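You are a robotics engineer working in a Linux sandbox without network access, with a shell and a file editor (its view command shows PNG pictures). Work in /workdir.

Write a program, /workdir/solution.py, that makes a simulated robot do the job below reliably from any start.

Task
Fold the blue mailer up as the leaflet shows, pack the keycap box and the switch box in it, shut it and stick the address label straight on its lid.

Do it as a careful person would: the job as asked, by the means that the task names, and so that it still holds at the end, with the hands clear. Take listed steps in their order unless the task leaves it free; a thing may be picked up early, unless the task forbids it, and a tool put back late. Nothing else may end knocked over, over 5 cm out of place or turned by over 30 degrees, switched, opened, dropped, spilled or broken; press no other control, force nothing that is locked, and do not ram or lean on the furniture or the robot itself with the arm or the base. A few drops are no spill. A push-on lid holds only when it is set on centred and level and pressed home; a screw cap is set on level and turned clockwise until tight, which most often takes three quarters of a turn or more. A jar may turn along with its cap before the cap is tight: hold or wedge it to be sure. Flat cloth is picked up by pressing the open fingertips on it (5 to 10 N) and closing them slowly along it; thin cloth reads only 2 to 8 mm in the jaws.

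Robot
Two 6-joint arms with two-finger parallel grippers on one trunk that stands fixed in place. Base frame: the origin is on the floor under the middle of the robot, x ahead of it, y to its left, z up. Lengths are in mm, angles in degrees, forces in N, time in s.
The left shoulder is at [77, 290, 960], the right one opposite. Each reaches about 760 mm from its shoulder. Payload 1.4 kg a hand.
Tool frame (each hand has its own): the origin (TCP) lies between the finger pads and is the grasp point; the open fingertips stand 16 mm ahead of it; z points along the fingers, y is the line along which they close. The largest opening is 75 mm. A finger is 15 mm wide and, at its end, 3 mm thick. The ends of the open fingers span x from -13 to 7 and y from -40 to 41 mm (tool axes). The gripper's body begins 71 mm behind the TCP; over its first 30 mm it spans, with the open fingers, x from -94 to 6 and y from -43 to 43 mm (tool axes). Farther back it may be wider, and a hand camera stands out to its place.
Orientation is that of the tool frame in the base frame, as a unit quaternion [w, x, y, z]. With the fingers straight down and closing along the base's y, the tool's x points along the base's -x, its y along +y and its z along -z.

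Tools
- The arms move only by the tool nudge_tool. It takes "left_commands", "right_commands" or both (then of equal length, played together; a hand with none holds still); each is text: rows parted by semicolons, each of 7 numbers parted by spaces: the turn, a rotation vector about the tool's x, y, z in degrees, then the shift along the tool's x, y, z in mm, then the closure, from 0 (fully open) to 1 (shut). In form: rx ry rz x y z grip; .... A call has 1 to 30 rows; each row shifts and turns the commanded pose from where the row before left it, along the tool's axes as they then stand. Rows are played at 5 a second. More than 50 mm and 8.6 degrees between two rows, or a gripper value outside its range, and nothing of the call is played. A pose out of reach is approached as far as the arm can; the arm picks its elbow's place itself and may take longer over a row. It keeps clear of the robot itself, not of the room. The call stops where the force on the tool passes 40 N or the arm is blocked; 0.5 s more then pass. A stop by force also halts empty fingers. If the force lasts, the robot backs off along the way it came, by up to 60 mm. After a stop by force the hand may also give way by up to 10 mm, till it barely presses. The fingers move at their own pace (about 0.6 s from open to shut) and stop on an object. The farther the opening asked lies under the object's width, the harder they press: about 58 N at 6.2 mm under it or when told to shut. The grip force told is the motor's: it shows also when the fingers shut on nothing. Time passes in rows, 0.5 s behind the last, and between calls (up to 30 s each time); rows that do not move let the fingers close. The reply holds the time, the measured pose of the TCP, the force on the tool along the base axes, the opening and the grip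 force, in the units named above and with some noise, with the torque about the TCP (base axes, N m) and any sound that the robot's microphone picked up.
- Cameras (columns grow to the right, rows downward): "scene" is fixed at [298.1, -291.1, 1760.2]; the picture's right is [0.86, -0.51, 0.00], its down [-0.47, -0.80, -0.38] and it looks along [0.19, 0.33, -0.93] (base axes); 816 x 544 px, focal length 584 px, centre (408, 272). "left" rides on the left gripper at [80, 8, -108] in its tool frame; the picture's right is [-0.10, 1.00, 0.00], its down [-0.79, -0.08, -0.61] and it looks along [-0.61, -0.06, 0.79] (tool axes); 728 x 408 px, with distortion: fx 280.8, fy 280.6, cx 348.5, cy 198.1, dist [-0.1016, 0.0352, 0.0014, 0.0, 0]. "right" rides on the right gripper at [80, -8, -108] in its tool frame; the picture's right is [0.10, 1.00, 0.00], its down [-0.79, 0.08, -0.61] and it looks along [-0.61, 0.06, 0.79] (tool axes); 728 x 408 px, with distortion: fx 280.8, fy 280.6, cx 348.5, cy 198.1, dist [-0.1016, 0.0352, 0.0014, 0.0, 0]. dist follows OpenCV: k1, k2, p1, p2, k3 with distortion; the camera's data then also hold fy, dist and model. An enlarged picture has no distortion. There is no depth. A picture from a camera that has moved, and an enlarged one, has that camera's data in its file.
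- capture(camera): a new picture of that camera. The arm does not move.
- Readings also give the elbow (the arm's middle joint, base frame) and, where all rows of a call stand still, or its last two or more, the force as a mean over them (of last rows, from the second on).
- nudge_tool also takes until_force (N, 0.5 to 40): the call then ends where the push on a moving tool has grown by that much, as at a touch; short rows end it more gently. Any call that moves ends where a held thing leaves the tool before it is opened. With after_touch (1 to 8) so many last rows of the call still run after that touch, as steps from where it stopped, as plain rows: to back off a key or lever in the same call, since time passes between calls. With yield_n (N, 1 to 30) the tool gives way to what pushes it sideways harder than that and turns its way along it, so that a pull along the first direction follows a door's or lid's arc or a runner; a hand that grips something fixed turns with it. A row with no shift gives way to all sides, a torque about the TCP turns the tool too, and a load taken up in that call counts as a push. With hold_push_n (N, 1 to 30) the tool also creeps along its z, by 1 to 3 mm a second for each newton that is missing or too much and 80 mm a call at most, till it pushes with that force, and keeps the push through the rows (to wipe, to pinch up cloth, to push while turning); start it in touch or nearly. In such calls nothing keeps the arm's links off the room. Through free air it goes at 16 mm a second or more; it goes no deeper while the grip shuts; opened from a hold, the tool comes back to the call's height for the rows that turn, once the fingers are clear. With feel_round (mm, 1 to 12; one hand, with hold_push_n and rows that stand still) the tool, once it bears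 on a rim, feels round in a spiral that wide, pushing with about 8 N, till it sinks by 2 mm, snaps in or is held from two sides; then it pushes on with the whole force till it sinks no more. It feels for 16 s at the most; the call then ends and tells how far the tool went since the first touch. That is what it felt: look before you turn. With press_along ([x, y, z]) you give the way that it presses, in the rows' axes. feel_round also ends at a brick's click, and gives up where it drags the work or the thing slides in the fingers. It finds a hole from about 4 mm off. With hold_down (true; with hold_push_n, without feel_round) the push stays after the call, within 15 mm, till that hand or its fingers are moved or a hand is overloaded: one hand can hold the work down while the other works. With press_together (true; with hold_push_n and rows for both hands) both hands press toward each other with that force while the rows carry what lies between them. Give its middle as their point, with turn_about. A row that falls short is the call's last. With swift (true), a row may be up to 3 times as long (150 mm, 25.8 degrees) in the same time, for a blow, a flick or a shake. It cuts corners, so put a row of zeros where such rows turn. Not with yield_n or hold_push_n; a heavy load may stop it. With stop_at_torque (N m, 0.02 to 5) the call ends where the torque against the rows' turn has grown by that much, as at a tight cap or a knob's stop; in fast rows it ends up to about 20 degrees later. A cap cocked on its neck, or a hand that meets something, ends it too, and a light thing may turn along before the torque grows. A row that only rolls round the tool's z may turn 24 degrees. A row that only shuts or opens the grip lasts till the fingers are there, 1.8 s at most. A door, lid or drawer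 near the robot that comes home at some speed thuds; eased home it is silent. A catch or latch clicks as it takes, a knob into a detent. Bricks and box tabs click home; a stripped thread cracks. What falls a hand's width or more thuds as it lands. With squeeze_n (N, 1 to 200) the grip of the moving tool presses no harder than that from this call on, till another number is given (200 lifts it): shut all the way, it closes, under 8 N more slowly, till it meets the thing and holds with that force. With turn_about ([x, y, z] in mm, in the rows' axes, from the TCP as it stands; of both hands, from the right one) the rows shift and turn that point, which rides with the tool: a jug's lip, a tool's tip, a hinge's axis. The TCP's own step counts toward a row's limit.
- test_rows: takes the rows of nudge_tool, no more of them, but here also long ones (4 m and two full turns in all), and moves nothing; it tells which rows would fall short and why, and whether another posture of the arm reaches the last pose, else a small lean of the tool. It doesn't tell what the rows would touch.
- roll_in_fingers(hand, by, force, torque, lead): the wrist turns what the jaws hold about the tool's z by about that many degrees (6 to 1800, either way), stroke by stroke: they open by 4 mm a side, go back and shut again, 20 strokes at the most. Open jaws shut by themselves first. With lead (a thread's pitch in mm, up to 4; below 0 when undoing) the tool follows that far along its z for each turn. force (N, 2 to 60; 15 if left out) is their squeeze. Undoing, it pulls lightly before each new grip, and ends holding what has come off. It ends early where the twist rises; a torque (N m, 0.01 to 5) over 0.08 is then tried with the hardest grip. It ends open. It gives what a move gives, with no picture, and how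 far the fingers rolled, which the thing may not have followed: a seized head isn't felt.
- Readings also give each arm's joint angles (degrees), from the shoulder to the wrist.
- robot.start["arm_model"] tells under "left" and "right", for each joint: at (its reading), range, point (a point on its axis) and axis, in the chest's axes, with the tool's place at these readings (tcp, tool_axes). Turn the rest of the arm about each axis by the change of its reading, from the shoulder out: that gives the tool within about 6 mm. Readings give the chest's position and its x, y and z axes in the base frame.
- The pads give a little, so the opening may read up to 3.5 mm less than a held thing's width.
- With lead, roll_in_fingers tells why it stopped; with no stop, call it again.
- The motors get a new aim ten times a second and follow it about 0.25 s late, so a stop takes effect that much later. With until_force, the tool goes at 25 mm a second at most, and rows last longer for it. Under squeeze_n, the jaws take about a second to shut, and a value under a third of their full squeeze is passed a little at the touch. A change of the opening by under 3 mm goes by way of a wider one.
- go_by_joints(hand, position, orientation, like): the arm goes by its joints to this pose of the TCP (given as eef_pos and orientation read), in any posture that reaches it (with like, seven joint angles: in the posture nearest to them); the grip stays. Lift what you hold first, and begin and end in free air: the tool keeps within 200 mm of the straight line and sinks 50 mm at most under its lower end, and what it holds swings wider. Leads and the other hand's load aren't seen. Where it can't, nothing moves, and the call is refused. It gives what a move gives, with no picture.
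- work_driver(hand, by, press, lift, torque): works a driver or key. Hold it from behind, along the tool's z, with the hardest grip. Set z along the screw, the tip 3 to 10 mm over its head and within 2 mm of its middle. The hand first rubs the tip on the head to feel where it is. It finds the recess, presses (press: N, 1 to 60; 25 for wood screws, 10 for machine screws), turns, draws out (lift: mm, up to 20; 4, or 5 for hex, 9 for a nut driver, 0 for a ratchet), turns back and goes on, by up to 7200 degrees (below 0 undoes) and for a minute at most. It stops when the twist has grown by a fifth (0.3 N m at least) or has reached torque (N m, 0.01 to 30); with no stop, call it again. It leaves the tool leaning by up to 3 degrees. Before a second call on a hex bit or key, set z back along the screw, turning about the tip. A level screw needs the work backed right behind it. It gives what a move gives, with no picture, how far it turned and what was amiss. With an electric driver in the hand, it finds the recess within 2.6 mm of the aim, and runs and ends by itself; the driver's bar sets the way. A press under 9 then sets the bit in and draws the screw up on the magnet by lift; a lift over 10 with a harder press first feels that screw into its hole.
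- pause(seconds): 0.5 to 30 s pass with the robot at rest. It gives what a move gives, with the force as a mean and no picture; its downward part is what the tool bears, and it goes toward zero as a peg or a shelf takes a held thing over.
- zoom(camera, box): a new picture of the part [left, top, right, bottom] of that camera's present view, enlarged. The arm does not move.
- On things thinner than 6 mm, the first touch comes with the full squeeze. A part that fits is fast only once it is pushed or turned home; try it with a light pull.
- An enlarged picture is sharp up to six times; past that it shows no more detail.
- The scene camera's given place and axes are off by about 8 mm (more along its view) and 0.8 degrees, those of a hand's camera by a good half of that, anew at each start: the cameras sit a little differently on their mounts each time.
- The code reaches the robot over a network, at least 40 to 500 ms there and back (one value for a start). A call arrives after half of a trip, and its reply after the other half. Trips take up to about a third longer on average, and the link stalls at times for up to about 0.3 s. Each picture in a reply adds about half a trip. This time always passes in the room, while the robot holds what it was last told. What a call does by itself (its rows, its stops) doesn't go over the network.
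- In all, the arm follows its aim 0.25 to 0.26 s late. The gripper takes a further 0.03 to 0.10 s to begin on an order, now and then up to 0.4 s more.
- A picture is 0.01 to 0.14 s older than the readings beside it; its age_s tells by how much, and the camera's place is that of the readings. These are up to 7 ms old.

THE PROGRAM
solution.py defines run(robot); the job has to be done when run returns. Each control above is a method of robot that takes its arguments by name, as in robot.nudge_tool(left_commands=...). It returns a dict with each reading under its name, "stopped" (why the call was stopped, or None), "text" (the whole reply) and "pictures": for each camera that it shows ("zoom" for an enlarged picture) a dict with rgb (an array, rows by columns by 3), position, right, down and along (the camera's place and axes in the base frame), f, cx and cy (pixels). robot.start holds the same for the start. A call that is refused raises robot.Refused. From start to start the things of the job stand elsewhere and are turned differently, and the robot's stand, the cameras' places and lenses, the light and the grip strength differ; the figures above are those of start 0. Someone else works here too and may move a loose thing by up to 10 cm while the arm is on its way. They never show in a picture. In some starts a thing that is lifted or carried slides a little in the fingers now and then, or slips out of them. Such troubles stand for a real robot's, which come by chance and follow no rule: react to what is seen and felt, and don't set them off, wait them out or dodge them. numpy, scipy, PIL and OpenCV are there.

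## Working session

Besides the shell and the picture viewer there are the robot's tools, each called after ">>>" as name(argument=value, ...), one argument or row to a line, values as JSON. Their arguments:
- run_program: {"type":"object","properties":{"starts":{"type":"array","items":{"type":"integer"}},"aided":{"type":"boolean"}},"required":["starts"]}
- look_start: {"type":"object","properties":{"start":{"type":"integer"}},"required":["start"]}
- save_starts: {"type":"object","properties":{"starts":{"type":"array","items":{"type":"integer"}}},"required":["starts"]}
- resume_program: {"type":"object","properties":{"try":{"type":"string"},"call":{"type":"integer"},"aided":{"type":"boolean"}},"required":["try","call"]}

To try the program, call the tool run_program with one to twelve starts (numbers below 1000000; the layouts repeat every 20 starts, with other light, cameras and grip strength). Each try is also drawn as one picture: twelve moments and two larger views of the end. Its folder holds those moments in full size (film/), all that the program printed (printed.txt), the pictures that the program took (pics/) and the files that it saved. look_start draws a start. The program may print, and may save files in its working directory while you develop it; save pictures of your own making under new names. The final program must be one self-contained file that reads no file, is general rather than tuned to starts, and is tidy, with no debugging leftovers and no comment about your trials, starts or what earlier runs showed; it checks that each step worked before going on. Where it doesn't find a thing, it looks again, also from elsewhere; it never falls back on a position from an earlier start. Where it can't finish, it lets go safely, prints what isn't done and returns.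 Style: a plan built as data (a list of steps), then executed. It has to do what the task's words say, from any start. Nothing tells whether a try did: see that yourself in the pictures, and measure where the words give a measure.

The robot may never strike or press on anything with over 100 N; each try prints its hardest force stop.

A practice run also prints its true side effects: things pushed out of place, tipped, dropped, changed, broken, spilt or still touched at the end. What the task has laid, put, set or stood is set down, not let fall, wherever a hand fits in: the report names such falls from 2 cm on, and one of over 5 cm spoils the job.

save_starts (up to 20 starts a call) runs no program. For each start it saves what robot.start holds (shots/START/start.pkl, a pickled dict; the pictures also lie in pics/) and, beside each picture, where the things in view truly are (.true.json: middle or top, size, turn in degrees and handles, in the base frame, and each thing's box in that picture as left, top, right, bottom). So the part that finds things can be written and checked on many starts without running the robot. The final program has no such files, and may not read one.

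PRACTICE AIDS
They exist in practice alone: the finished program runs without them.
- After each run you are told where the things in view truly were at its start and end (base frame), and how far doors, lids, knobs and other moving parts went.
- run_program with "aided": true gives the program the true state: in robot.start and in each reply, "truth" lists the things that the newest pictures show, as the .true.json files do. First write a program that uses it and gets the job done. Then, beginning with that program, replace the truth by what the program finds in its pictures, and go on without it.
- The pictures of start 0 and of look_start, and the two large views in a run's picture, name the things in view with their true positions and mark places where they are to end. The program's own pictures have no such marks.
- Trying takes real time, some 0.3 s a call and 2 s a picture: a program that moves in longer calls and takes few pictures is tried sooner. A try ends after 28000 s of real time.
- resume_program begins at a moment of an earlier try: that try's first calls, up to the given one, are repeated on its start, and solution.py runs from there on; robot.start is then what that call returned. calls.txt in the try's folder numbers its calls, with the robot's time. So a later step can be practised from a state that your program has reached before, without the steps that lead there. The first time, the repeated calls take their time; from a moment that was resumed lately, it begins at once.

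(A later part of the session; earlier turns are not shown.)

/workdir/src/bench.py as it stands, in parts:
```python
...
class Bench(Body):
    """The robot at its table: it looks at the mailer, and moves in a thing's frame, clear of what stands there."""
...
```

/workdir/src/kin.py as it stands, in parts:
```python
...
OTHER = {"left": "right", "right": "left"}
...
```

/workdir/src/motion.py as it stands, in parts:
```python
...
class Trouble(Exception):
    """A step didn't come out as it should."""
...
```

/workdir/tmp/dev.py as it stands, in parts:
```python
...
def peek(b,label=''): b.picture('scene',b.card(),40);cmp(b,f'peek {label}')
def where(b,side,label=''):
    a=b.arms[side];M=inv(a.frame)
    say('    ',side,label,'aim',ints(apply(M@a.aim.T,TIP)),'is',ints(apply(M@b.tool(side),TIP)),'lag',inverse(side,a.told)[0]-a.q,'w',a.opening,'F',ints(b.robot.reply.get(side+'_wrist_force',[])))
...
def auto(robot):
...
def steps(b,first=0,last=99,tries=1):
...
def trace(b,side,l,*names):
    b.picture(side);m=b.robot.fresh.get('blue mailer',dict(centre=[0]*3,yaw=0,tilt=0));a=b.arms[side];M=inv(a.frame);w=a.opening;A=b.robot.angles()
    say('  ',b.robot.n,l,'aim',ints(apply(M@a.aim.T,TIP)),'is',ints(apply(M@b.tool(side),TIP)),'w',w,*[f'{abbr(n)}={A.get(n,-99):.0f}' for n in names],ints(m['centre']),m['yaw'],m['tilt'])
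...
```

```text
truly, parts that move: blue mailer left outer wall turns from 90 (shut) to 0 (open) degrees: -0 at the start, -0 to 0.4 on the way, 0.1 at the end; blue mailer left wall top turns from 90 (shut) to 0 (open) degrees: -0 at the start, -0.1 to -0 on the way, -0.1 at the end; blue mailer right front ear turns from 90 (shut) to 0 (open) degrees: -0 at the start, -20.4 to 0.3 on the way, -7.1 at the end; blue mailer left inner wall turns from 90 (shut) to 0 (open) degrees: -0 at the start, -0 to -0 on the way, -0 at the end; blue mailer left front ear turns from 90 (shut) to 0 (open) degrees: -0 at the start, -20.4 to 0.5 on the way, -7.1 at the end; blue mailer left back ear turns from 90 (shut) to 0 (open) degrees: 0 at the start, 0 to 0.2 on the way, 0.2 at the end; blue mailer right wall top turns from 90 (shut) to 0 (open) degrees: -0 at the start, -0 to -0 on the way, -0 at the end; blue mailer right inner wall turns from 90 (shut) to 0 (open) degrees: -0 at the start, -0 to -0 on the way, -0 at the end

start 5: the program ran to its end; ended at 251 s after 134 calls; force stops 0; side effects: none; picture: runs/098_start5/film.png
truly, at the start (base frame, mm): blue mailer middle [430.0, -76.0, 741.0], turned -67.0 degrees; keycap box middle [578.0, 202.0, 748.0], turned -137.0 degrees; blue mailer inside top [434.0, -74.0, 743.0], turned -67.0 degrees; switch box middle [422.0, -321.0, 748.0], turned -163.0 degrees; address label middle [590.0, -292.0, 815.0], turned -96.0 degrees; blue mailer right front ear middle [398.0, -197.0, 741.0], turned to -0.0 degrees (shut 90.0, open 0.0); blue mailer left front ear middle [320.0, -16.0, 741.0], turned to -0.0 degrees (shut 90.0, open 0.0); blue mailer left inner wall middle [362.0, 82.0, 741.0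], turned to -0.0 degrees (shut 90.0, open 0.0); blue mailer left wall top middle [374.0, 54.0, 741.0], turned to -0.0 degrees (shut 90.0, open 0.0); blue mailer front wall middle [358.0, -107.0, 741.0], turned to 0.0 degrees (shut 90.0, open 0.0); blue mailer left outer wall middle [387.0, 24.0, 741.0], turned to -0.0 degrees (shut 90.0, open 0.0); blue mailer right outer wall middle [473.0, -176.0, 741.0], turned to -0.0 degrees (shut 90.0, open 0.0); blue mailer right wall top middle [486.0, -205.0, 741.0], turned to -0.0 degrees (shut 90.0, open 0.0); blue mailer right inner wall middle [498.0, -234.0, 741.0], turned to -0.0 degrees (shut 90.0, open 0.0); blue mailer left back ear middle [462.0, 46.0, 741.0], turned to 0.0 degrees (shut 90.0, open 0.0); blue mailer right back ear middle [540.0, -136.0, 741.0], turned to 0.0 degrees (shut 90.0, open 0.0)
truly, at the end (base frame, mm): blue mailer middle [443.0, -69.0, 742.0], turned -62.0 degrees; keycap box middle [578.0, 202.0, 748.0], turned -137.0 degrees; blue mailer inside top [447.0, -67.0, 743.0], turned -62.0 degrees; switch box middle [422.0, -321.0, 748.0], turned -163.0 degrees; address label middle [590.0, -292.0, 815.0], turned -96.0 degrees; blue mailer left outer wall middle [392.0, 28.0, 742.0], turned to 0.1 degrees (shut 90.0, open 0.0); blue mailer left back ear middle [466.0, 55.0, 742.0], turned to 0.3 degrees (shut 90.0, open 0.0); blue mailer left wall top middle [378.0, 56.0, 742.0], turned to -0.0 degrees (shut 90.0, open 0.0); blue mailer left front ear middle [335.0, -14.0, 760.0], turned to 0.3 degrees (shut 90.0, open 0.0); blue mailer back wall middle [513.0, -32.0, 742.0], turned to 0.0 degrees (shut 90.0, open 0.0); blue mailer left inner wall middle [363.0, 83.0, 742.0], turned to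 0.0 degrees (shut 90.0, open 0.0); blue mailer front wall middle [380.0, -102.0, 760.0], turned to 41.5 degrees (shut 90.0, open 0.0); blue mailer left lid wing middle [540.0, 83.0, 742.0], turned to 0.1 degrees (shut 90.0, open 0.0); blue mailer lid middle [582.0, 4.0, 742.0], turned to -0.0 degrees (shut 90.0, open 0.0); blue mailer right back ear middle [558.0, -120.0, 742.0], turned to 0.2 degrees (shut 90.0, open 0.0); blue mailer right outer wall middle [494.0, -165.0, 742.0], turned to 0.1 degrees (shut 90.0, open 0.0)
truly, parts that move: blue mailer right front ear turns from 90 (shut) to 0 (open) degrees: -0 at the start, -0 to 0.5 on the way, 0.4 at the end; blue mailer left front ear turns from 90 (shut) to 0 (open) degrees: -0 at the start, -0 to 0.4 on the way, 0.3 at the end; blue mailer left inner wall turns from 90 (shut) to 0 (open) degrees: -0 at the start, -0 to -0 on the way, 0 at the end; blue mailer left wall top turns from 90 (shut) to 0 (open) degrees: -0 at the start, -0 to -0 on the way, -0 at the end; blue mailer front wall turns from 90 (shut) to 0 (open) degrees: 0 at the start, 0 to 72.6 on the way, 41.5 at the end; blue mailer left outer wall turns from 90 (shut) to 0 (open) degrees: -0 at the start, -0 to 0.3 on the way, 0.1 at the end; blue mailer right outer wall turns from 90 (shut) to 0 (open) degrees: -0 at the start, -0 to 0.3 on the way, 0.1 at the end; blue mailer right wall top turns from 90 (shut) to 0 (open) degrees: -0 at the start, -0.1 to -0 on the way, -0 at the end

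start 6: the program ran to its end; ended at 255 s after 164 calls; force stops 0; side effects: none; picture: runs/098_start6/film.png
truly, at the start (base frame, mm): blue mailer middle [301.0, 111.0, 741.0], turned -69.0 degrees; keycap box middle [584.0, 268.0, 748.0], turned 54.0 degrees; blue mailer inside top [305.0, 112.0, 743.0], turned -69.0 degrees; switch box middle [441.0, -108.0, 748.0], turned -34.0 degrees; address label middle [535.0, -73.0, 815.0], turned -88.0 degrees; blue mailer left back ear middle [337.0, 231.0, 741.0], turned to 0.0 degrees (shut 90.0, open 0.0); blue mailer left outer wall middle [261.0, 212.0, 741.0], turned to -0.0 degrees (shut 90.0, open 0.0); blue mailer back wall middle [375.0, 140.0, 741.0], turned to -0.0 degrees (shut 90.0, open 0.0); blue mailer left wall top middle [250.0, 242.0, 741.0], turned to -0.0 degrees (shut 90.0, open 0.0); blue mailer left lid wing middle [414.0, 251.0, 741.0], turned to 0.0 degrees (shut 90.0, open 0.0); blue mailer left inner wall middle [238.0, 271.0, 741.0], turned to -0.0 degrees (shut 90.0, open 0.0); blue mailer lid middle [447.0, 168.0, 741.0], turned to -0.0 degrees (shut 90.0, open 0.0); blue mailer left front ear middle [193.0, 175.0, 741.0], turned to -0.0 degrees (shut 90.0, open 0.0); blue mailer front wall middle [228.0, 82.0, 741.0], turned to 0.0 degrees (shut 90.0, open 0.0); blue mailer right back ear middle [409.0, 47.0, 741.0], turned to 0.0 degrees (shut 90.0, open 0.0); blue mailer tuck flap middle [515.0, 194.0, 741.0], turned to -0.0 degrees (shut 90.0, open 0.0)
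truly, at the end (base frame, mm): blue mailer middle [258.0, 151.0, 742.0], turned -83.0 degrees; keycap box middle [584.0, 268.0, 748.0], turned 54.0 degrees; blue mailer inside top [262.0, 151.0, 743.0], turned -83.0 degrees; switch box middle [441.0, -108.0, 748.0], turned -34.0 degrees; address label middle [535.0, -73.0, 815.0], turned -88.0 degrees; blue mailer left inner wall middle [236.0, 321.0, 742.0], turned to -0.0 degrees (shut 90.0, open 0.0); red plug middle [343.0, 514.0, 748.0], turned 90.0 degrees; blue mailer left wall top middle [240.0, 291.0, 742.0], turned to -0.0 degrees (shut 90.0, open 0.0); blue mailer left back ear middle [322.0, 259.0, 742.0], turned to 0.4 degrees (shut 90.0, open 0.0); blue plug middle [391.0, 514.0, 748.0], turned 90.0 degrees; yellow plug middle [295.0, 538.0, 748.0], turned 90.0 degrees; blue mailer left outer wall middle [244.0, 259.0, 742.0], turned to 0.0 degrees (shut 90.0, open 0.0); blue mailer left front ear middle [190.0, 242.0, 768.0], turned to -0.6 degrees (shut 90.0, open 0.0); green plug middle [247.0, 538.0, 748.0], turned 90.0 degrees; blue mailer left lid wing middle [402.0, 259.0, 742.0], turned to 0.6 degrees (shut 90.0, open 0.0); processor middle [495.0, -415.0, 757.0], turned -90.0 degrees
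truly, parts that move: blue mailer left back ear turns from 90 (shut) to 0 (open) degrees: 0 at the start, 0 to 0.4 on the way, 0.4 at the end; blue mailer left outer wall turns from 90 (shut) to 0 (open) degrees: -0 at the start, -0 to 0.1 on the way, 0 at the end; blue mailer back wall turns from 90 (shut) to 0 (open) degrees: -0 at the start, -0.1 to -0 on the way, -0 at the end; blue mailer left wall top turns from 90 (shut) to 0 (open) degrees: -0 at the start, -0 to -0 on the way, -0 at the end; blue mailer left lid wing turns from 90 (shut) to 0 (open) degrees: 0 at the start, 0 to 0.6 on the way, 0.6 at the end; blue mailer left inner wall turns from 90 (shut) to 0 (open) degrees: -0 at the start, -0 to -0 on the way, -0 at the end; blue mailer lid turns from 90 (shut) to 0 (open) degrees: -0 at the start, -0.1 to 0.1 on the way, -0 at the end; blue mailer left front ear turns from 90 (shut) to 0 (open) degrees: -0 at the start, -8.7 to 0.1 on the way, -0.6 at the end

start 7: the program ran to its end; ended at 313 s after 162 calls; force stops 0; side effects: none; picture: runs/098_start7/film.png
truly, at the start (base frame, mm): blue mailer middle [344.0, 116.0, 741.0], turned -94.0 degrees; keycap box middle [550.0, 369.0, 748.0], turned 58.0 degrees; blue mailer inside top [348.0, 115.0, 743.0], turned -94.0 degrees; switch box middle [297.0, -141.0, 748.0], turned 44.0 degrees; address label middle [437.0, -98.0, 815.0], turned -118.0 degrees; blue mailer left outer wall middle [351.0, 224.0, 741.0], turned to -0.0 degrees (shut 90.0, open 0.0); blue mailer left wall top middle [353.0, 256.0, 741.0], turned to -0.0 degrees (shut 90.0, open 0.0); blue mailer left front ear middle [273.0, 219.0, 741.0], turned to -0.0 degrees (shut 90.0, open 0.0);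 blue mailer left inner wall middle [355.0, 287.0, 741.0], turned to -0.0 degrees (shut 90.0, open 0.0); blue mailer left back ear middle [428.0, 209.0, 741.0], turned to 0.0 degrees (shut 90.0, open 0.0); blue mailer front wall middle [266.0, 121.0, 741.0], turned to 0.0 degrees (shut 90.0, open 0.0); blue mailer back wall middle [423.0, 111.0, 741.0], turned to -0.0 degrees (shut 90.0, open 0.0); blue mailer left lid wing middle [506.0, 195.0, 741.0], turned to 0.0 degrees (shut 90.0, open 0.0); processor middle [445.0, -465.0, 757.0], turned -90.0 degrees; blue mailer lid middle [500.0, 106.0, 741.0], turned to -0.0 degrees (shut 90.0, open 0.0); chip heat sink middle [445.0, -395.0, 748.0], turned -90.0 degrees
truly, at the end (base frame, mm): blue mailer middle [386.0, 194.0, 742.0], turned -53.0 degrees; keycap box middle [550.0, 369.0, 748.0], turned 58.0 degrees; blue mailer inside top [389.0, 197.0, 743.0], turned -53.0 degrees; switch box middle [297.0, -141.0, 748.0], turned 44.0 degrees; address label middle [437.0, -98.0, 815.0], turned -118.0 degrees; blue mailer right front ear middle [399.0, 81.0, 768.0], turned to -0.5 degrees (shut 90.0, open 0.0); blue mailer right wall top middle [470.0, 81.0, 742.0], turned to 0.9 degrees (shut 90.0, open 0.0); blue mailer right outer wall middle [451.0, 107.0, 741.0], turned to 0.0 degrees (shut 90.0, open 0.0); blue mailer tuck flap middle [435.0, 231.0, 920.0], turned to 6.6 degrees (shut 90.0, open 0.0); blue mailer right inner wall middle [488.0, 57.0, 742.0], turned to -0.0 degrees (shut 90.0, open 0.0); blue mailer right back ear middle [489.0, 148.0, 768.0], turned to -1.1 degrees (shut 90.0, open 0.0); blue mailer right lid wing middle [488.0, 159.0, 847.0], turned to 0.3 degrees (shut 90.0, open 0.0); blue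 mailer lid middle [435.0, 231.0, 847.0], turned to 7.6 degrees (shut 90.0, open 0.0); blue mailer front wall middle [340.0, 161.0, 769.0], turned to 77.5 degrees (shut 90.0, open 0.0); blue mailer left lid wing middle [381.0, 303.0, 847.0], turned to 0.5 degrees (shut 90.0, open 0.0); blue mailer back wall middle [430.0, 227.0, 770.0], turned to 80.5 degrees (shut 90.0, open 0.0)
truly, parts that move: blue mailer left outer wall turns from 90 (shut) to 0 (open) degrees: -0 at the start, -0 to 0.4 on the way, 0.4 at the end; blue mailer left wall top turns from 90 (shut) to 0 (open) degrees: -0 at the start, -0 to -0 on the way, 0 at the end; blue mailer left front ear turns from 90 (shut) to 0 (open) degrees: -0 at the start, -7.4 to 0.2 on the way, -0.5 at the end; blue mailer left inner wall turns from 90 (shut) to 0 (open) degrees: -0 at the start, -0 to -0 on the way, -0 at the end; blue mailer left back ear turns from 90 (shut) to 0 (open) degrees: 0 at the start, 0 to 0.3 on the way, 0.3 at the end; blue mailer front wall turns from 90 (shut) to 0 (open) degrees: 0 at the start, 0 to 138.4 on the way, 77.5 at the end; blue mailer back wall turns from 90 (shut) to 0 (open) degrees: -0 at the start, -0 to 137.4 on the way, 80.5 at the end; blue mailer left lid wing turns from 90 (shut) to 0 (open) degrees: 0 at the start, 0 to 0.6 on the way, 0.5 at the end

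start 8: the program ran to its end; ended at 100 s after 70 calls; force stops 1, the hardest at 40 N; side effects: post box front is still touched; picture: runs/098_start8/film.png
truly, at the start (base frame, mm): blue mailer middle [345.0, 106.0, 741.0], turned -128.0 degrees; keycap box middle [542.0, 237.0, 748.0], turned 1.0 degrees; blue mailer inside top [348.0, 104.0, 743.0], turned -128.0 degrees; switch box middle [243.0, -206.0, 748.0], turned -69.0 degrees; address label middle [375.0, -178.0, 815.0], turned -120.0 degrees; blue mailer front wall middle [283.0, 154.0, 741.0], turned to 0.0 degrees (shut 90.0, open 0.0); blue mailer right back ear middle [346.0, -20.0, 741.0], turned to 0.0 degrees (shut 90.0, open 0.0); label feeder middle [413.0, -199.0, 777.0], turned -120.0 degrees; blue mailer right inner wall middle [240.0, -29.0, 741.0], turned to -0.0 degrees (shut 90.0, open 0.0); blue mailer right wall top middle [259.0, -5.0, 741.0], turned to -0.0 degrees (shut 90.0, open 0.0); blue mailer right lid wing middle [414.0, -61.0, 741.0], turned to 0.0 degrees (shut 90.0, open 0.0); blue mailer left front ear middle [345.0, 232.0, 741.0], turned to -0.0 degrees (shut 90.0, open 0.0); blue mailer right front ear middle [223.0, 76.0, 741.0], turned to -0.0 degrees (shut 90.0, open 0.0); blue mailer right outer wall middle [278.0, 20.0, 741.0], turned to -0.0 degrees (shut 90.0, open 0.0); blue mailer left outer wall middle [412.0, 192.0, 741.0], turned to -0.0 degrees (shut 90.0, open 0.0); blue mailer back wall middle [408.0, 57.0, 741.0], turned to -0.0 degrees (shut 90.0, open 0.0)
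truly, at the end (base frame, mm): blue mailer middle [351.0, 122.0, 742.0], turned -128.0 degrees; keycap box middle [542.0, 237.0, 748.0], turned 1.0 degrees; blue mailer inside top [354.0, 119.0, 743.0], turned -128.0 degrees; switch box middle [243.0, -206.0, 748.0], turned -69.0 degrees; address label middle [375.0, -178.0, 815.0], turned -120.0 degrees; blue mailer front wall middle [289.0, 170.0, 741.0], turned to 0.0 degrees (shut 90.0, open 0.0); blue mailer left front ear middle [351.0, 247.0, 742.0], turned to 0.1 degrees (shut 90.0, open 0.0); blue mailer right front ear middle [229.0, 92.0, 742.0], turned to 0.1 degrees (shut 90.0, open 0.0); blue mailer left outer wall middle [419.0, 207.0, 742.0], turned to 0.7 degrees (shut 90.0, open 0.0); blue mailer left wall top middle [438.0, 232.0, 742.0], turned to -0.0 degrees (shut 90.0, open 0.0); blue mailer right outer wall middle [284.0, 36.0, 742.0], turned to 0.0 degrees (shut 90.0, open 0.0); blue mailer back wall middle [413.0, 73.0, 742.0], turned to -0.0 degrees (shut 90.0, open 0.0); blue mailer left inner wall middle [458.0, 257.0, 743.0], turned to -0.0 degrees (shut 90.0, open 0.0); blue mailer right wall top middle [264.0, 11.0, 742.0], turned to -0.0 degrees (shut 90.0, open 0.0); blue mailer left back ear middle [473.0, 151.0, 742.0], turned to 0.2 degrees (shut 90.0, open 0.0); blue mailer right back ear middle [351.0, -4.0, 742.0], turned to 0.1 degrees (shut 90.0, open 0.0)
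truly, parts that move: blue mailer front wall turns from 90 (shut) to 0 (open) degrees: 0 at the start, 0 to 0.4 on the way, 0 at the end; blue mailer right back ear turns from 90 (shut) to 0 (open) degrees: 0 at the start, 0 to 0.1 on the way, 0.1 at the end; blue mailer right inner wall turns from 90 (shut) to 0 (open) degrees: -0 at the start, -0 to -0 on the way, -0 at the end; blue mailer right wall top turns from 90 (shut) to 0 (open) degrees: -0 at the start, -0 to -0 on the way, -0 at the end; blue mailer right lid wing turns from 90 (shut) to 0 (open) degrees: 0 at the start, 0 to 0 on the way, 0 at the end; blue mailer left front ear turns from 90 (shut) to 0 (open) degrees: -0 at the start, -0 to 0.1 on the way, 0.1 at the end; blue mailer right front ear turns from 90 (shut) to 0 (open) degrees: -0 at the start, -0 to 0.1 on the way, 0.1 at the end; blue mailer right outer wall turns from 90 (shut) to 0 (open) degrees: -0 at the start, -0 to 0.2 on the way, 0 at the end

start 10: the program ran to its end; ended at 351 s after 162 calls; force stops 0; side effects: none; picture: runs/098_start10/film.png
truly, at the start (base frame, mm): blue mailer middle [302.0, 50.0, 741.0], turned -88.0 degrees; keycap box middle [575.0, 260.0, 748.0], turned -105.0 degrees; blue mailer inside top [306.0, 50.0, 743.0], turned -88.0 degrees; switch box middle [386.0, -183.0, 748.0], turned -41.0 degrees; address label middle [466.0, -133.0, 815.0], turned -86.0 degrees; blue mailer left back ear middle [377.0, 151.0, 741.0], turned to 0.0 degrees (shut 90.0, open 0.0); blue mailer left wall top middle [298.0, 191.0, 741.0], turned to -0.0 degrees (shut 90.0, open 0.0); blue mailer left outer wall middle [299.0, 159.0, 741.0], turned to -0.0 degrees (shut 90.0, open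 0.0); blue mailer left inner wall middle [297.0, 222.0, 741.0], turned to -0.0 degrees (shut 90.0, open 0.0); blue mailer right inner wall middle [307.0, -121.0, 741.0], turned to -0.0 degrees (shut 90.0, open 0.0); blue mailer right wall top middle [306.0, -90.0, 741.0], turned to -0.0 degrees (shut 90.0, open 0.0); label feeder middle [509.0, -130.0, 777.0], turned -86.0 degrees; blue mailer left lid wing middle [456.0, 145.0, 741.0], turned to 0.0 degrees (shut 90.0, open 0.0); blue mailer right outer wall middle [305.0, -59.0, 741.0], turned to -0.0 degrees (shut 90.0, open 0.0); blue mailer right back ear middle [383.0, -46.0, 741.0], turned to 0.0 degrees (shut 90.0, open 0.0); blue mailer left front ear middle [222.0, 147.0, 741.0], turned to -0.0 degrees (shut 90.0, open 0.0)
truly, at the end (base frame, mm): blue mailer middle [382.0, 171.0, 742.0], turned -87.0 degrees; keycap box middle [575.0, 260.0, 748.0], turned -105.0 degrees; blue mailer inside top [386.0, 171.0, 743.0], turned -87.0 degrees; switch box middle [386.0, -183.0, 748.0], turned -41.0 degrees; address label middle [466.0, -133.0, 815.0], turned -86.0 degrees; blue mailer right front ear middle [331.0, 69.0, 768.0], turned to -0.3 degrees (shut 90.0, open 0.0); blue mailer right wall top middle [390.0, 30.0, 742.0], turned to 1.3 degrees (shut 90.0, open 0.0); blue mailer right outer wall middle [388.0, 62.0, 741.0], turned to -0.0 degrees (shut 90.0, open 0.0); blue mailer tuck flap middle [443.0, 175.0, 920.0], turned to 7.2 degrees (shut 90.0, open 0.0); blue mailer right inner wall middle [392.0, 0.0, 742.0], turned to -0.0 degrees (shut 90.0, open 0.0); blue mailer right back ear middle [443.0, 76.0, 768.0], turned to -1.2 degrees (shut 90.0, open 0.0); blue mailer right lid wing middle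 [449.0, 85.0, 847.0], turned to 0.5 degrees (shut 90.0, open 0.0); blue mailer lid middle [444.0, 175.0, 847.0], turned to 8.1 degrees (shut 90.0, open 0.0); blue mailer front wall middle [325.0, 168.0, 769.0], turned to 76.5 degrees (shut 90.0, open 0.0); blue mailer left lid wing middle [439.0, 264.0, 847.0], turned to 0.3 degrees (shut 90.0, open 0.0); blue mailer back wall middle [437.0, 174.0, 770.0], turned to 80.0 degrees (shut 90.0, open 0.0)
truly, parts that move: blue mailer left back ear turns from 90 (shut) to 0 (open) degrees: 0 at the start, 0 to 0.2 on the way, 0.2 at the end; blue mailer left wall top turns from 90 (shut) to 0 (open) degrees: -0 at the start, -0 to -0 on the way, 0 at the end; blue mailer left outer wall turns from 90 (shut) to 0 (open) degrees: -0 at the start, -0 to 0.3 on the way, 0 at the end; blue mailer left inner wall turns from 90 (shut) to 0 (open) degrees: -0 at the start, -0 to -0 on the way, 0 at the end; blue mailer right inner wall turns from 90 (shut) to 0 (open) degrees: -0 at the start, -0 to -0 on the way, -0 at the end; blue mailer right wall top turns from 90 (shut) to 0 (open) degrees: -0 at the start, -0 to 1.3 on the way, 1.3 at the end; blue mailer left lid wing turns from 90 (shut) to 0 (open) degrees: 0 at the start, 0 to 0.3 on the way, 0.3 at the end; blue mailer right outer wall turns from 90 (shut) to 0 (open) degrees: -0 at the start, -0.7 to 0.3 on the way, -0 at the end

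start 12: the program ran to its end; ended at 107 s after 101 calls; force stops 0; side effects: post box is still touched; picture: runs/098_start12/film.png
truly, at the start (base frame, mm): blue mailer middle [474.0, 69.0, 741.0], turned -104.0 degrees; keycap box middle [702.0, 215.0, 748.0], turned -111.0 degrees; blue mailer inside top [478.0, 68.0, 743.0], turned -104.0 degrees; switch box middle [477.0, -209.0, 748.0], turned 69.0 degrees; address label middle [623.0, -270.0, 815.0], turned -67.0 degrees; blue mailer right inner wall middle [432.0, -97.0, 741.0], turned to -0.0 degrees (shut 90.0, open 0.0); blue mailer right wall top middle [440.0, -67.0, 741.0], turned to -0.0 degrees (shut 90.0, open 0.0); blue mailer right outer wall middle [447.0, -37.0, 741.0], turned to -0.0 degrees (shut 90.0, open 0.0); blue mailer right front ear middle [375.0, -8.0, 741.0], turned to -0.0 degrees (shut 90.0, open 0.0); blue mailer right back ear middle [525.0, -46.0, 741.0], turned to 0.0 degrees (shut 90.0, open 0.0); blue mailer front wall middle [398.0, 89.0, 741.0], turned to 0.0 degrees (shut 90.0, open 0.0); blue mailer left front ear middle [424.0, 184.0, 741.0], turned to -0.0 degrees (shut 90.0, open 0.0); blue mailer right lid wing middle [604.0, -56.0, 741.0], turned to 0.0 degrees (shut 90.0, open 0.0); label feeder middle [663.0, -253.0, 777.0], turned -67.0 degrees; blue mailer back wall middle [551.0, 50.0, 741.0], turned to -0.0 degrees (shut 90.0, open 0.0); blue mailer left outer wall middle [501.0, 175.0, 741.0], turned to -0.0 degrees (shut 90.0, open 0.0)
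truly, at the end (base frame, mm): blue mailer middle [485.0, 80.0, 741.0], turned -104.0 degrees; keycap box middle [702.0, 215.0, 748.0], turned -111.0 degrees; blue mailer inside top [489.0, 79.0, 743.0], turned -104.0 degrees; switch box middle [477.0, -209.0, 748.0], turned 69.0 degrees; address label middle [623.0, -270.0, 815.0], turned -67.0 degrees; blue mailer front wall middle [408.0, 99.0, 742.0], turned to 0.3 degrees (shut 90.0, open 0.0); blue mailer back wall middle [561.0, 61.0, 742.0], turned to 0.1 degrees (shut 90.0, open 0.0); blue mailer left outer wall middle [511.0, 186.0, 742.0], turned to 0.1 degrees (shut 90.0, open 0.0); blue mailer left front ear middle [433.0, 195.0, 742.0], turned to 1.4 degrees (shut 90.0, open 0.0); blue mailer right outer wall middle [458.0, -26.0, 742.0], turned to 0.2 degrees (shut 90.0, open 0.0); blue mailer left back ear middle [584.0, 157.0, 742.0], turned to 0.1 degrees (shut 90.0, open 0.0); blue mailer right front ear middle [385.0, 3.0, 742.0], turned to 0.3 degrees (shut 90.0, open 0.0); blue mailer left wall top middle [519.0, 217.0, 742.0], turned to -0.0 degrees (shut 90.0, open 0.0); blue mailer right back ear middle [536.0, -35.0, 742.0], turned to 0.5 degrees (shut 90.0, open 0.0); blue mailer right wall top middle [450.0, -57.0, 742.0], turned to -0.0 degrees (shut 90.0, open 0.0); blue mailer lid middle [636.0, 42.0, 742.0], turned to -0.1 degrees (shut 90.0, open 0.0)
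truly, parts that move: blue mailer right inner wall turns from 90 (shut) to 0 (open) degrees: -0 at the start, -0 to -0 on the way, -0 at the end; blue mailer right wall top turns from 90 (shut) to 0 (open) degrees: -0 at the start, -0 to -0 on the way, -0 at the end; blue mailer right outer wall turns from 90 (shut) to 0 (open) degrees: -0 at the start, -0 to 0.4 on the way, 0.2 at the end; blue mailer right front ear turns from 90 (shut) to 0 (open) degrees: -0 at the start, -0 to 0.4 on the way, 0.3 at the end; blue mailer right back ear turns from 90 (shut) to 0 (open) degrees: 0 at the start, 0 to 0.5 on the way, 0.5 at the end; blue mailer front wall turns from 90 (shut) to 0 (open) degrees: 0 at the start, 0 to 0.3 on the way, 0.3 at the end; blue mailer left front ear turns from 90 (shut) to 0 (open) degrees: -0 at the start, -0 to 1.4 on the way, 1.4 at the end; blue mailer right lid wing turns from 90 (shut) to 0 (open) degrees: 0 at the start, 0 to 0.3 on the way, 0.3 at the end

start 13: the program ran to its end; ended at 154 s after 96 calls; force stops 0; side effects: none; picture: runs/098_start13/film.png
truly, at the start (base frame, mm): blue mailer middle [295.0, -7.0, 741.0], turned -107.0 degrees; keycap box middle [516.0, 125.0, 748.0], turned 123.0 degrees; blue mailer inside top [299.0, -8.0, 743.0], turned -107.0 degrees; switch box middle [297.0, -249.0, 748.0], turned 137.0 degrees; address label middle [456.0, -246.0, 815.0], turned -74.0 degrees; blue mailer left outer wall middle [328.0, 97.0, 741.0], turned to -0.0 degrees (shut 90.0, open 0.0); blue mailer left wall top middle [338.0, 128.0, 741.0], turned to -0.0 degrees (shut 90.0, open 0.0); blue mailer left inner wall middle [347.0, 157.0, 741.0], turned to -0.0 degrees (shut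 90.0, open 0.0); blue mailer right back ear middle [340.0, -124.0, 741.0], turned to 0.0 degrees (shut 90.0, open 0.0); blue mailer left front ear middle [251.0, 111.0, 741.0], turned to -0.0 degrees (shut 90.0, open 0.0); blue mailer left back ear middle [399.0, 64.0, 741.0], turned to 0.0 degrees (shut 90.0, open 0.0); blue mailer right inner wall middle [244.0, -171.0, 741.0], turned to -0.0 degrees (shut 90.0, open 0.0); blue mailer right lid wing middle [418.0, -139.0, 741.0], turned to 0.0 degrees (shut 90.0, open 0.0); blue mailer right wall top middle [253.0, -141.0, 741.0], turned to -0.0 degrees (shut 90.0, open 0.0); blue mailer right outer wall middle [263.0, -111.0, 741.0], turned to -0.0 degrees (shut 90.0, open 0.0); label feeder middle [497.0, -234.0, 777.0], turned -74.0 degrees
truly, at the end (base frame, mm): blue mailer middle [356.0, -1.0, 741.0], turned -99.0 degrees; keycap box middle [516.0, 125.0, 748.0], turned 123.0 degrees; blue mailer inside top [360.0, -2.0, 743.0], turned -99.0 degrees; switch box middle [297.0, -249.0, 748.0], turned 137.0 degrees; address label middle [456.0, -246.0, 815.0], turned -74.0 degrees; blue mailer left outer wall middle [373.0, 106.0, 742.0], turned to 0.0 degrees (shut 90.0, open 0.0); blue mailer left back ear middle [448.0, 84.0, 742.0], turned to 0.2 degrees (shut 90.0, open 0.0); blue mailer left wall top middle [378.0, 138.0, 742.0], turned to -0.0 degrees (shut 90.0, open 0.0); blue mailer left front ear middle [301.0, 108.0, 759.0], turned to 0.0 degrees (shut 90.0, open 0.0); blue mailer back wall middle [434.0, -14.0, 742.0], turned to 0.0 degrees (shut 90.0, open 0.0); blue mailer front wall middle [285.0, 10.0, 760.0], turned to 41.0 degrees (shut 90.0, open 0.0); blue mailer left inner wall middle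 [382.0, 169.0, 742.0], turned to -0.0 degrees (shut 90.0, open 0.0); blue mailer left lid wing middle [524.0, 63.0, 742.0], turned to 0.1 degrees (shut 90.0, open 0.0); blue mailer lid middle [510.0, -26.0, 742.0], turned to -0.1 degrees (shut 90.0, open 0.0); blue mailer right back ear middle [417.0, -111.0, 742.0], turned to 0.3 degrees (shut 90.0, open 0.0); blue mailer right outer wall middle [339.0, -109.0, 742.0], turned to 0.1 degrees (shut 90.0, open 0.0)
truly, parts that move: blue mailer left outer wall turns from 90 (shut) to 0 (open) degrees: -0 at the start, -0 to 0.2 on the way, 0 at the end; blue mailer left wall top turns from 90 (shut) to 0 (open) degrees: -0 at the start, -0 to -0 on the way, -0 at the end; blue mailer left inner wall turns from 90 (shut) to 0 (open) degrees: -0 at the start, -0 to -0 on the way, -0 at the end; blue mailer right back ear turns from 90 (shut) to 0 (open) degrees: 0 at the start, 0 to 0.3 on the way, 0.3 at the end; blue mailer left front ear turns from 90 (shut) to 0 (open) degrees: -0 at the start, -0 to -0 on the way, 0 at the end; blue mailer left back ear turns from 90 (shut) to 0 (open) degrees: 0 at the start, 0 to 0.2 on the way, 0.2 at the end; blue mailer right inner wall turns from 90 (shut) to 0 (open) degrees: -0 at the start, -0 to -0 on the way, 0 at the end; blue mailer right lid wing turns from 90 (shut) to 0 (open) degrees: 0 at the start, 0 to 0 on the way, 0 at the end
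```

```bash
cd /workdir && ./sum; grep -h NIP runs/098*/log.txt | awk '$7<7' | sort -k2,2 -k3,3n -k4,4n -k5,5n | cut -c5- | paste - - - 
```

```text
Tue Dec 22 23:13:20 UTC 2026
098_start0: ## 5 raise the front wall call 93 t 156.6 cpu 12
      TROUBLE 5 Trouble('the front wall leans out') ['raise_front:self.confirm(side, ["front"], 75, "the f', 'confirm:raise Trouble(complaint)']
      TROUBLE 5 Trouble('the front wall leans out') ['raise_front:self.confirm(side, ["front"], 75, "the f', 'confirm:raise Trouble(complaint)']
098_start1: ## 1 calibrate the left arm call 4 t 2.8 cpu 1
      TROUBLE 1 Trouble("the left hand's camera didn't see enough") ['calibrate:raise Trouble(f"the {side} hand\'s camera']
      TROUBLE 1 Trouble("the left hand's camera didn't see enough") ['calibrate:raise Trouble(f"the {side} hand\'s camera']
098_start10: ## 9 DONE call 162 t 350.1 cpu 22
098_start12: ## 2 calibrate the right arm call 21 t 24.3 cpu 3
      TROUBLE 2 Trouble("the right hand's camera didn't see enough") ['calibrate:raise Trouble(f"the {side} hand\'s camera']
      TROUBLE 2 Trouble("the right hand's camera didn't see enough") ['calibrate:raise Trouble(f"the {side} hand\'s camera']
098_start13: ## 5 raise the front wall call 54 t 76.5 cpu 7
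      TROUBLE 5 Trouble('the front wall leans out') ['raise_front:self.confirm(side, ["front"], 75, "the f', 'confirm:raise Trouble(complaint)']
      TROUBLE 5 Trouble('the front wall leans out') ['raise_front:self.confirm(side, ["front"], 75, "the f', 'confirm:raise Trouble(complaint)']
098_start4: ## 6 stand the tuck flap up call 96 t 197.3 cpu 14
      ! 40 ['stopped in row 6 (left hand): the force on the tool passed its limit at 40 N (the readings are from after the stop); the commanded pose is now the measured one']
      TROUBLE 4 Trouble('the left arm was stopped (stopped in row 6 (left hand): the force on the tool passed its limit at 40 N (the readings are from after the stop); the commanded pose is now the measured one)') ['bend_flap:self.strok
      TROUBLE 6 Trouble("the right hand can't get there") ['bend_flap:self.bring(work(tilt, x, side))', 'bring:self.take_hold(handle)', 'take_hold:self.approach(side, hold.way)']
      TROUBLE 6 Trouble("the right hand didn't get hold of the card") ['bend_flap:self.bring(work(tilt, x, side))', 'bring:self.take_hold(handle)', 'take_hold:raise Trouble(f"the {side} hand didn\'t g']
098_start5: ## 5 raise the front wall call 92 t 170.4 cpu 12
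      TROUBLE 5 Trouble('the front wall leans out') ['raise_front:self.confirm(side, ["front"], 75, "the f', 'confirm:raise Trouble(complaint)']
      TROUBLE 5 Trouble('the front wall leans out') ['raise_front:self.confirm(side, ["front"], 75, "the f', 'confirm:raise Trouble(complaint)']
098_start6: ## 6 stand the tuck flap up call 92 t 132.3 cpu 13
      TROUBLE 5 Trouble('the front wall leans out') ['raise_front:self.confirm(side, ["front"], 75, "the f', 'confirm:raise Trouble(complaint)']
      TROUBLE 6 Trouble("the right hand can't get there") ['bend_flap:self.bring(work(tilt, x, side))', 'bring:self.take_hold(handle)', 'take_hold:self.approach(side, hold.way)']
      TROUBLE 6 Trouble("the right hand can't get there") ['bend_flap:self.bring(work(tilt, x, side))', 'bring:self.take_hold(handle)', 'take_hold:self.approach(side, hold.way)']
098_start7: ## 9 DONE call 162 t 311.9 cpu 23
      TROUBLE 8 Trouble("the mailer didn't come along") ['raise_back:side = self.lead_lid(4, 11, 9)', 'lead_lid:self.carry(side, work(stance, lean, side', 'carry:raise Trouble("the mailer didn\'t come al']
098_start8: ## 4 bend the front wall's edge up call 31 t 38.7 cpu 5
      ! 51 ["left hand out of reach, approached as far as the arm can: row 7 (row 7: the arm would meet the robot's body; short by 12.0 mm and 2.0 degrees)"]
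      TROUBLE 4 Trouble('the left arm was stopped (out of reach)') ['bend_flap:self.stroke(side, landing, 150)', 'stroke:self.move(side, [aim.placed(self.arms[si', 'move:self.play(side, self.steps(side, aims, s']
      ! 69 ['stopped in row 5 (left hand): the force on the tool passed its limit at 40 N (the readings are from after the stop); the commanded pose is now the measured one']
      TROUBLE 4 Trouble('the left arm was stopped (stopped in row 5 (left hand): the force on the tool passed its limit at 40 N (the readings are from after the stop); the commanded pose is now the measured one)') ['bend_flap:self.strok
front 8 5 -7 18 0.1 15.6 -> 0.2	front 8 5 -7 22 0.0 0.1 -> 0.1	front 8 5 -7 22 0.1 50.1 -> 7.9
front 8 5 -3 18 0.3 26.3 -> 0.9	front 8 5 -3 22 0.0 40.0 -> 0.1	front 8 5 -3 22 0.1 59.0 -> 8.9
front 8 5 -3 22 0.2 32.7 -> 0.2	front 8 18 -7 22 0.1 0.0 -> 0.1	front 8 18 -7 22 0.1 0.3 -> 0.3
front 8 18 -7 22 2.4 0.0 -> 2.3	front 8 18 -3 18 0.6 22.0 -> 1.2	front 8 18 -3 18 1.2 10.8 -> 1.9
front 8 18 -3 22 0.1 0.1 -> 2.4	front 8 18 -3 22 0.2 13.5 -> 0.5	front 8 18 -3 22 0.2 60.6 -> 9.5
front 13 5 -7 22 0.1 11.8 -> 0.1	front 13 5 -7 22 0.3 11.6 -> 0.1	front 13 5 -7 22 0.4 2.5 -> 0.2
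front 13 5 -7 22 2.3 49.4 -> 7.0	front 13 18 -7 22 0.0 0.0 -> 0.1	front 13 18 -7 22 0.5 0.2 -> 0.4
front 13 18 -3 22 0.1 0.0 -> 0.4	front 22 5 -7 18 0.1 0.0 -> 0.6	front 22 5 -7 18 0.2 0.0 -> 0.1
front 22 5 -7 18 1.9 45.4 -> 7.0	front 22 5 -7 22 0.1 15.5 -> 0.0	front 22 5 -7 22 0.2 48.4 -> 6.8
front 22 5 -3 22 0.1 22.1 -> 5.2	front 22 5 -3 22 0.1 23.0 -> 0.2	front 22 18 -7 18 0.6 0.0 -> 0.6
front 22 18 -7 22 0.2 0.0 -> 0.1	front 22 18 -7 22 6.8 48.2 -> 12.9	front 22 18 -3 18 0.9 0.0 -> 0.1
front 22 18 -3 22 5.2 53.2 -> 12.2	tuck 8 5 -7 40 0.1 10.9 -> 0.0	tuck 8 5 -3 40 0.0 12.4 -> 0.5
tuck 8 5 -3 40 0.0 28.0 -> 4.2	tuck 22 5 -3 40 0.1 38.3 -> 18.3	tuck 22 18 -7 40 -0.0 0.0 -> 0.1
tuck 22 18 -7 40 0.0 0.1 -> 0.1	tuck 22 18 -3 40 0.5 34.4 -> 19.2	tuck 22 18 -3 40 4.2 34.0 -> 22.7
```

```bash
cd /workdir && for s in 0 4 5 6 7 8 10 13; do echo "== $s"; sed -n '/^## 4/,/^## 5/p' runs/098_start$s/log.txt | awk '/chose/{printf "%s\n",$2} /err/{m=$4} /NIP/{printf "  [q%s n%s t%s w%s>%s @%s]",$3,$4,$5,$8,$10,m}'; echo; done; B=098 TO=6 ./show 5 0 13 6 | cut -c1-110
```

```text
== 0
(22,25,'left')
  [q13 n5 t-7 w11.8>0.1 @428,87,-119]  [q22 n5 t-3 w23.0>0.2 @429,86,-119]  [q8 n5 t-3 w32.7>0.2 @427,86,-119]  [q22 n18 t-7 w0.0>0.1 @426,86,-119]  [q22 n5 t-7 w15.5>0.0 @428,85,-119]  [q8 n5 t-7 w0.1>0.1 @429,85,-119]  [q8 n18 t-7 w0.0>0.1 @428,85,-119]  [q22 n5 t-3 w22.1>5.2 @431,84,-118]  [q22 n18 t-3 w53.2>12.2 @432,82,-118]  [q22 n5 t-3 w49.4>15.7 @433,82,-118]
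== 4
(22,-25,'left')
  [q8 n5 t-3 w40.0>0.1 @324,-41,-59](22,-25,'left')
  [q8 n18 t-7 w0.3>0.3 @323,-41,-59]  [q13 n5 t-7 w11.6>0.1 @328,-37,-58]  [q8 n18 t-3 w0.1>2.4 @329,-38,-59]  [q8 n18 t-7 w0.0>2.3 @333,-34,-59]  [q13 n5 t-7 w49.4>7.0 @332,-35,-59]  [q22 n18 t-3 w41.8>12.5 @334,-34,-59]
== 5
(18,25,'right')
  [q8 n5 t-3 w26.3>0.9 @434,-83,-67]  [q22 n18 t-3 w0.0>0.1 @435,-82,-67]  [q8 n5 t-7 w15.6>0.2 @439,-81,-67]  [q22 n5 t-7 w0.0>0.1 @441,-80,-67]  [q22 n5 t-7 w0.0>0.6 @441,-82,-67]  [q22 n18 t-7 w0.0>0.6 @443,-82,-67]  [q8 n18 t-3 w22.0>1.2 @441,-82,-67]  [q8 n18 t-3 w10.8>1.9 @439,-83,-67]  [q22 n5 t-7 w45.4>7.0 @437,-84,-67]  [q22 n5 t-7 w48.1>9.3 @436,-85,-67]  [q8 n18 t-3 w52.5>11.3 @439,-84,-67]
== 6
(22,-25,'left')
  [q8 n5 t-7 w50.1>7.9 @316,114,-68]  [q13 n5 t-7 w53.5>12.3 @314,114,-68]
== 7
(22,25,'left')
  [q8 n5 t-3 w59.0>8.9 @348,154,-94]  [q8 n5 t-7 w51.4>12.0 @345,155,-94]
== 8
(22,25,'left')
  [q13 n18 t-7 w0.0>0.1 @346,118,-127]  [q13 n18 t-3 w0.0>0.4 @339,123,-127](22,25,'left')

== 10
(22,25,'left')
  [q8 n18 t-3 w13.5>0.5 @340,81,-90]  [q13 n18 t-7 w0.2>0.4 @340,81,-90]  [q13 n5 t-7 w2.5>0.2 @343,83,-89]  [q8 n18 t-3 w60.6>9.5 @344,83,-89]  [q8 n18 t-7 w52.3>13.2 @342,83,-89]
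== 13
(22,25,'right')
  [q22 n5 t-7 w48.4>6.8 @346,7,-108]  [q22 n18 t-7 w48.2>12.9 @342,8,-109]
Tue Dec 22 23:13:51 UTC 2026
=== runs/098_start0
## 5 raise the front wall call 93 t 156.6 cpu 12
   chose ((15,48,5),16,'left')
  95 l 108/117 432,82,-119 err -2,-8,0 
   site 440,85,-119 16
  98 s 250/265 436,85,-118 err -1,-7,2 
  102 r UNSEEN 46/120 436,85,-118 err -1,-7,2 
  105 l 79/107 436,85,-118 err -1,-7,2 
  110 l UNSEEN 84/200 436,85,-118 err -2,-7,3 front=82/40
  112 s 216/260 438,85,-119 err -0,-7,2 front=38/40
  114 l 179/195 440,88,-119 err 2,-4,2 
TROUBLE 5 Trouble('the front wall leans out') ['raise_front:self.confirm(side, ["front"], 75, "the f', 'confir
  119 s 287/305 438,85,-119 err 0,-7,2 
   chose ((15,48,5),16,'left')
  121 r UNSEEN 42/123 438,85,-119 err 0,-7,2 
  124 l 79/115 438,85,-120 err 0,-7,1 
  129 l UNSEEN 84/199 438,85,-120 err -3,-7,2 front=82/41
  131 s 213/261 441,85,-121 err -0,-7,1 front=38/41
  133 l 181/195 442,88,-121 err 1,-4,1 front=42/41
TROUBLE 5 Trouble('the front wall leans out') ['raise_front:self.confirm(side, ["front"], 75, "the f', 'confir
  134 peek failed 442,88,-121 err 1,-4,1 
=== runs/098_start13
## 5 raise the front wall call 54 t 76.5 cpu 7
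   chose ((0,36,-5),28,'right')
  57 l 144/152 343,8,-108 err 5,2,1 
   site 350,10,-108 10
  60 s 258/268 348,8,-109 err 6,0,0 
  63 l 148/155 348,9,-109 err 6,1,0 
  66 r 89/105 348,9,-109 err 6,1,0 
  71 r UNSEEN 91/196 348,9,-109 err -2,7,-6 front=82/40
  73 s 166/271 355,3,-103 err 5,1,0 front=38/40
  75 r 177/196 356,-1,-103 err 6,-3,0 front=41/40
TROUBLE 5 Trouble('the front wall leans out') ['raise_front:self.confirm(side, ["front"], 75, "the f', 'confir
  81 s 290/307 356,3,-103 err 6,1,0 
   chose ((0,36,-5),28,'right')
  83 l 152/158 356,3,-103 err 6,1,0 
  86 r 93/104 356,3,-103 err 6,1,0 
  91 r UNSEEN 90/195 356,3,-103 err -0,4,-4 front=82/41
  93 s 166/271 361,-0,-98 err 5,1,1 front=40/41
  95 r 167/189 362,-4,-99 err 6,-3,0 
TROUBLE 5 Trouble('the front wall leans out') ['raise_front:self.confirm(side, ["front"], 75, "the f', 'confir
  96 peek failed 362,-4,-99 err 6,-3,0 
=== runs/098_start6
## 5 raise the front wall call 49 t 61.5 cpu 7
   chose ((15,48,5),16,'left')
  51 l 111/136 314,115,-68 err 1,2,0 
   site 335,115,-68 8
  54 s 212/222 328,114,-67 err 0,2,1 
  58 r 83/120 328,114,-67 err 0,1,1 
  61 l 93/109 328,114,-67 err 0,1,1 
  66 l UNSEEN 18/116 328,114,-67 err -14,-7,10 front=82/41
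  68 s UNSEEN 76/278 328,114,-67 err -14,-7,10 front=82/41
  73 s 226/389 342,122,-77 err 0,1,-0 front=82/41
  75 l 176/336 343,122,-77 err 1,1,-0 front=42/41
  77 l 196/216 343,122,-77 err 1,1,0 
TROUBLE 5 Trouble('the front wall leans out') ['raise_front:self.confirm(side, ["front"], 75, "the f', 'confir
  82 s 292/307 343,122,-77 err 1,1,-0 
   chose ((15,48,5),16,'right')
  84 l 115/131 343,122,-77 err 1,1,-0 
  87 r 100/112 343,122,-77 err 1,2,-0 
  92 r 146/167 346,124,-76 err 3,4,0 front=79/81
## 6 stand the tuck flap up call 92 t 132.3 cpu 13
```

```bash
cd /workdir && cat > tmp/r.py <<'E'

def run(robot):
    b,i=auto(robot)
    st=Bench.stroke
    def st2(b,side,aims,speed=80.):
        if speed!=50: return st(b,side,aims,speed)
        st(b,side,aims[:7],speed)
        for i,a in enumerate(aims[7:]): st(b,side,[a],speed);trace(b,side,i,'front','left outer','right outer','left front ear','right front ear');where(b,OTHER[side]);peek(b)
        raise Trouble('stop')
    Bench.stroke=st2
    steps(b,i,i)
E
./mk tmp/r.py
```

```text
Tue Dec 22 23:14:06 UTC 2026
```

>>> resume_program(
  try="098_start13",
  call=54,
  aided=true,
)

```text
start 13: the program ran to its end; ended at 108 s after 32 calls; force stops 0; side effects: post box is still touched; post box front is still touched; picture: runs/099_start13/film.png
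truly, at the start (base frame, mm): blue mailer middle [295.0, -7.0, 741.0], turned -107.0 degrees; keycap box middle [516.0, 125.0, 748.0], turned 123.0 degrees; blue mailer inside top [299.0, -8.0, 743.0], turned -107.0 degrees; switch box middle [297.0, -249.0, 748.0], turned 137.0 degrees; address label middle [456.0, -246.0, 815.0], turned -74.0 degrees; blue mailer left outer wall middle [328.0, 97.0, 741.0], turned to -0.0 degrees (shut 90.0, open 0.0); blue mailer left wall top middle [338.0, 128.0, 741.0], turned to -0.0 degrees (shut 90.0, open 0.0); blue mailer left inner wall middle [347.0, 157.0, 741.0], turned to -0.0 degrees (shut 90.0, open 0.0); blue mailer right back ear middle [340.0, -124.0, 741.0], turned to 0.0 degrees (shut 90.0, open 0.0); blue mailer left front ear middle [251.0, 111.0, 741.0], turned to -0.0 degrees (shut 90.0, open 0.0); blue mailer left back ear middle [399.0, 64.0, 741.0], turned to 0.0 degrees (shut 90.0, open 0.0); blue mailer right inner wall middle [244.0, -171.0, 741.0], turned to -0.0 degrees (shut 90.0, open 0.0); blue mailer right lid wing middle [418.0, -139.0, 741.0], turned to 0.0 degrees (shut 90.0, open 0.0); blue mailer right wall top middle [253.0, -141.0, 741.0], turned to -0.0 degrees (shut 90.0, open 0.0); blue mailer right outer wall middle [263.0, -111.0, 741.0], turned to -0.0 degrees (shut 90.0, open 0.0); label feeder middle [497.0, -234.0, 777.0], turned -74.0 degrees
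truly, at the end (base frame, mm): blue mailer middle [345.0, 5.0, 741.0], turned -106.0 degrees; keycap box middle [516.0, 125.0, 748.0], turned 123.0 degrees; blue mailer inside top [349.0, 4.0, 743.0], turned -106.0 degrees; switch box middle [297.0, -249.0, 748.0], turned 137.0 degrees; address label middle [456.0, -246.0, 815.0], turned -74.0 degrees; blue mailer front wall middle [316.0, 14.0, 762.0], turned to 134.5 degrees (shut 90.0, open 0.0); blue mailer left outer wall middle [376.0, 110.0, 742.0], turned to 0.1 degrees (shut 90.0, open 0.0); blue mailer left front ear middle [343.0, 109.0, 761.0], turned to -0.6 degrees (shut 90.0, open 0.0); blue mailer left back ear middle [447.0, 78.0, 742.0], turned to 0.2 degrees (shut 90.0, open 0.0); blue mailer left wall top middle [385.0, 140.0, 742.0], turned to -0.0 degrees (shut 90.0, open 0.0); blue mailer back wall middle [421.0, -17.0, 742.0], turned to 0.1 degrees (shut 90.0, open 0.0); blue mailer left inner wall middle [393.0, 170.0, 742.0], turned to -0.0 degrees (shut 90.0, open 0.0); blue mailer right front ear middle [287.0, -81.0, 761.0], turned to -0.6 degrees (shut 90.0, open 0.0); blue mailer right outer wall middle [315.0, -100.0, 741.0], turned to 0.0 degrees (shut 90.0, open 0.0); blue mailer left lid wing middle [521.0, 47.0, 742.0], turned to 0.1 degrees (shut 90.0, open 0.0); blue mailer lid middle [495.0, -39.0, 742.0], turned to -0.0 degrees (shut 90.0, open 0.0)
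truly, parts that move: blue mailer left outer wall turns from 90 (shut) to 0 (open) degrees: -0 at the start, -0 to 0.2 on the way, 0.1 at the end; blue mailer left wall top turns from 90 (shut) to 0 (open) degrees: -0 at the start, -0 to -0 on the way, -0 at the end; blue mailer left inner wall turns from 90 (shut) to 0 (open) degrees: -0 at the start, -0 to -0 on the way, -0 at the end; blue mailer right back ear turns from 90 (shut) to 0 (open) degrees: 0 at the start, 0 to 0.1 on the way, 0.1 at the end; blue mailer left front ear turns from 90 (shut) to 0 (open) degrees: -0 at the start, -0.6 to -0 on the way, -0.6 at the end; blue mailer left back ear turns from 90 (shut) to 0 (open) degrees: 0 at the start, 0 to 0.2 on the way, 0.2 at the end; blue mailer right inner wall turns from 90 (shut) to 0 (open) degrees: -0 at the start, -0 to -0 on the way, 0 at the end; blue mailer right lid wing turns from 90 (shut) to 0 (open) degrees: 0 at the start, 0 to 0 on the way, 0 at the end
```

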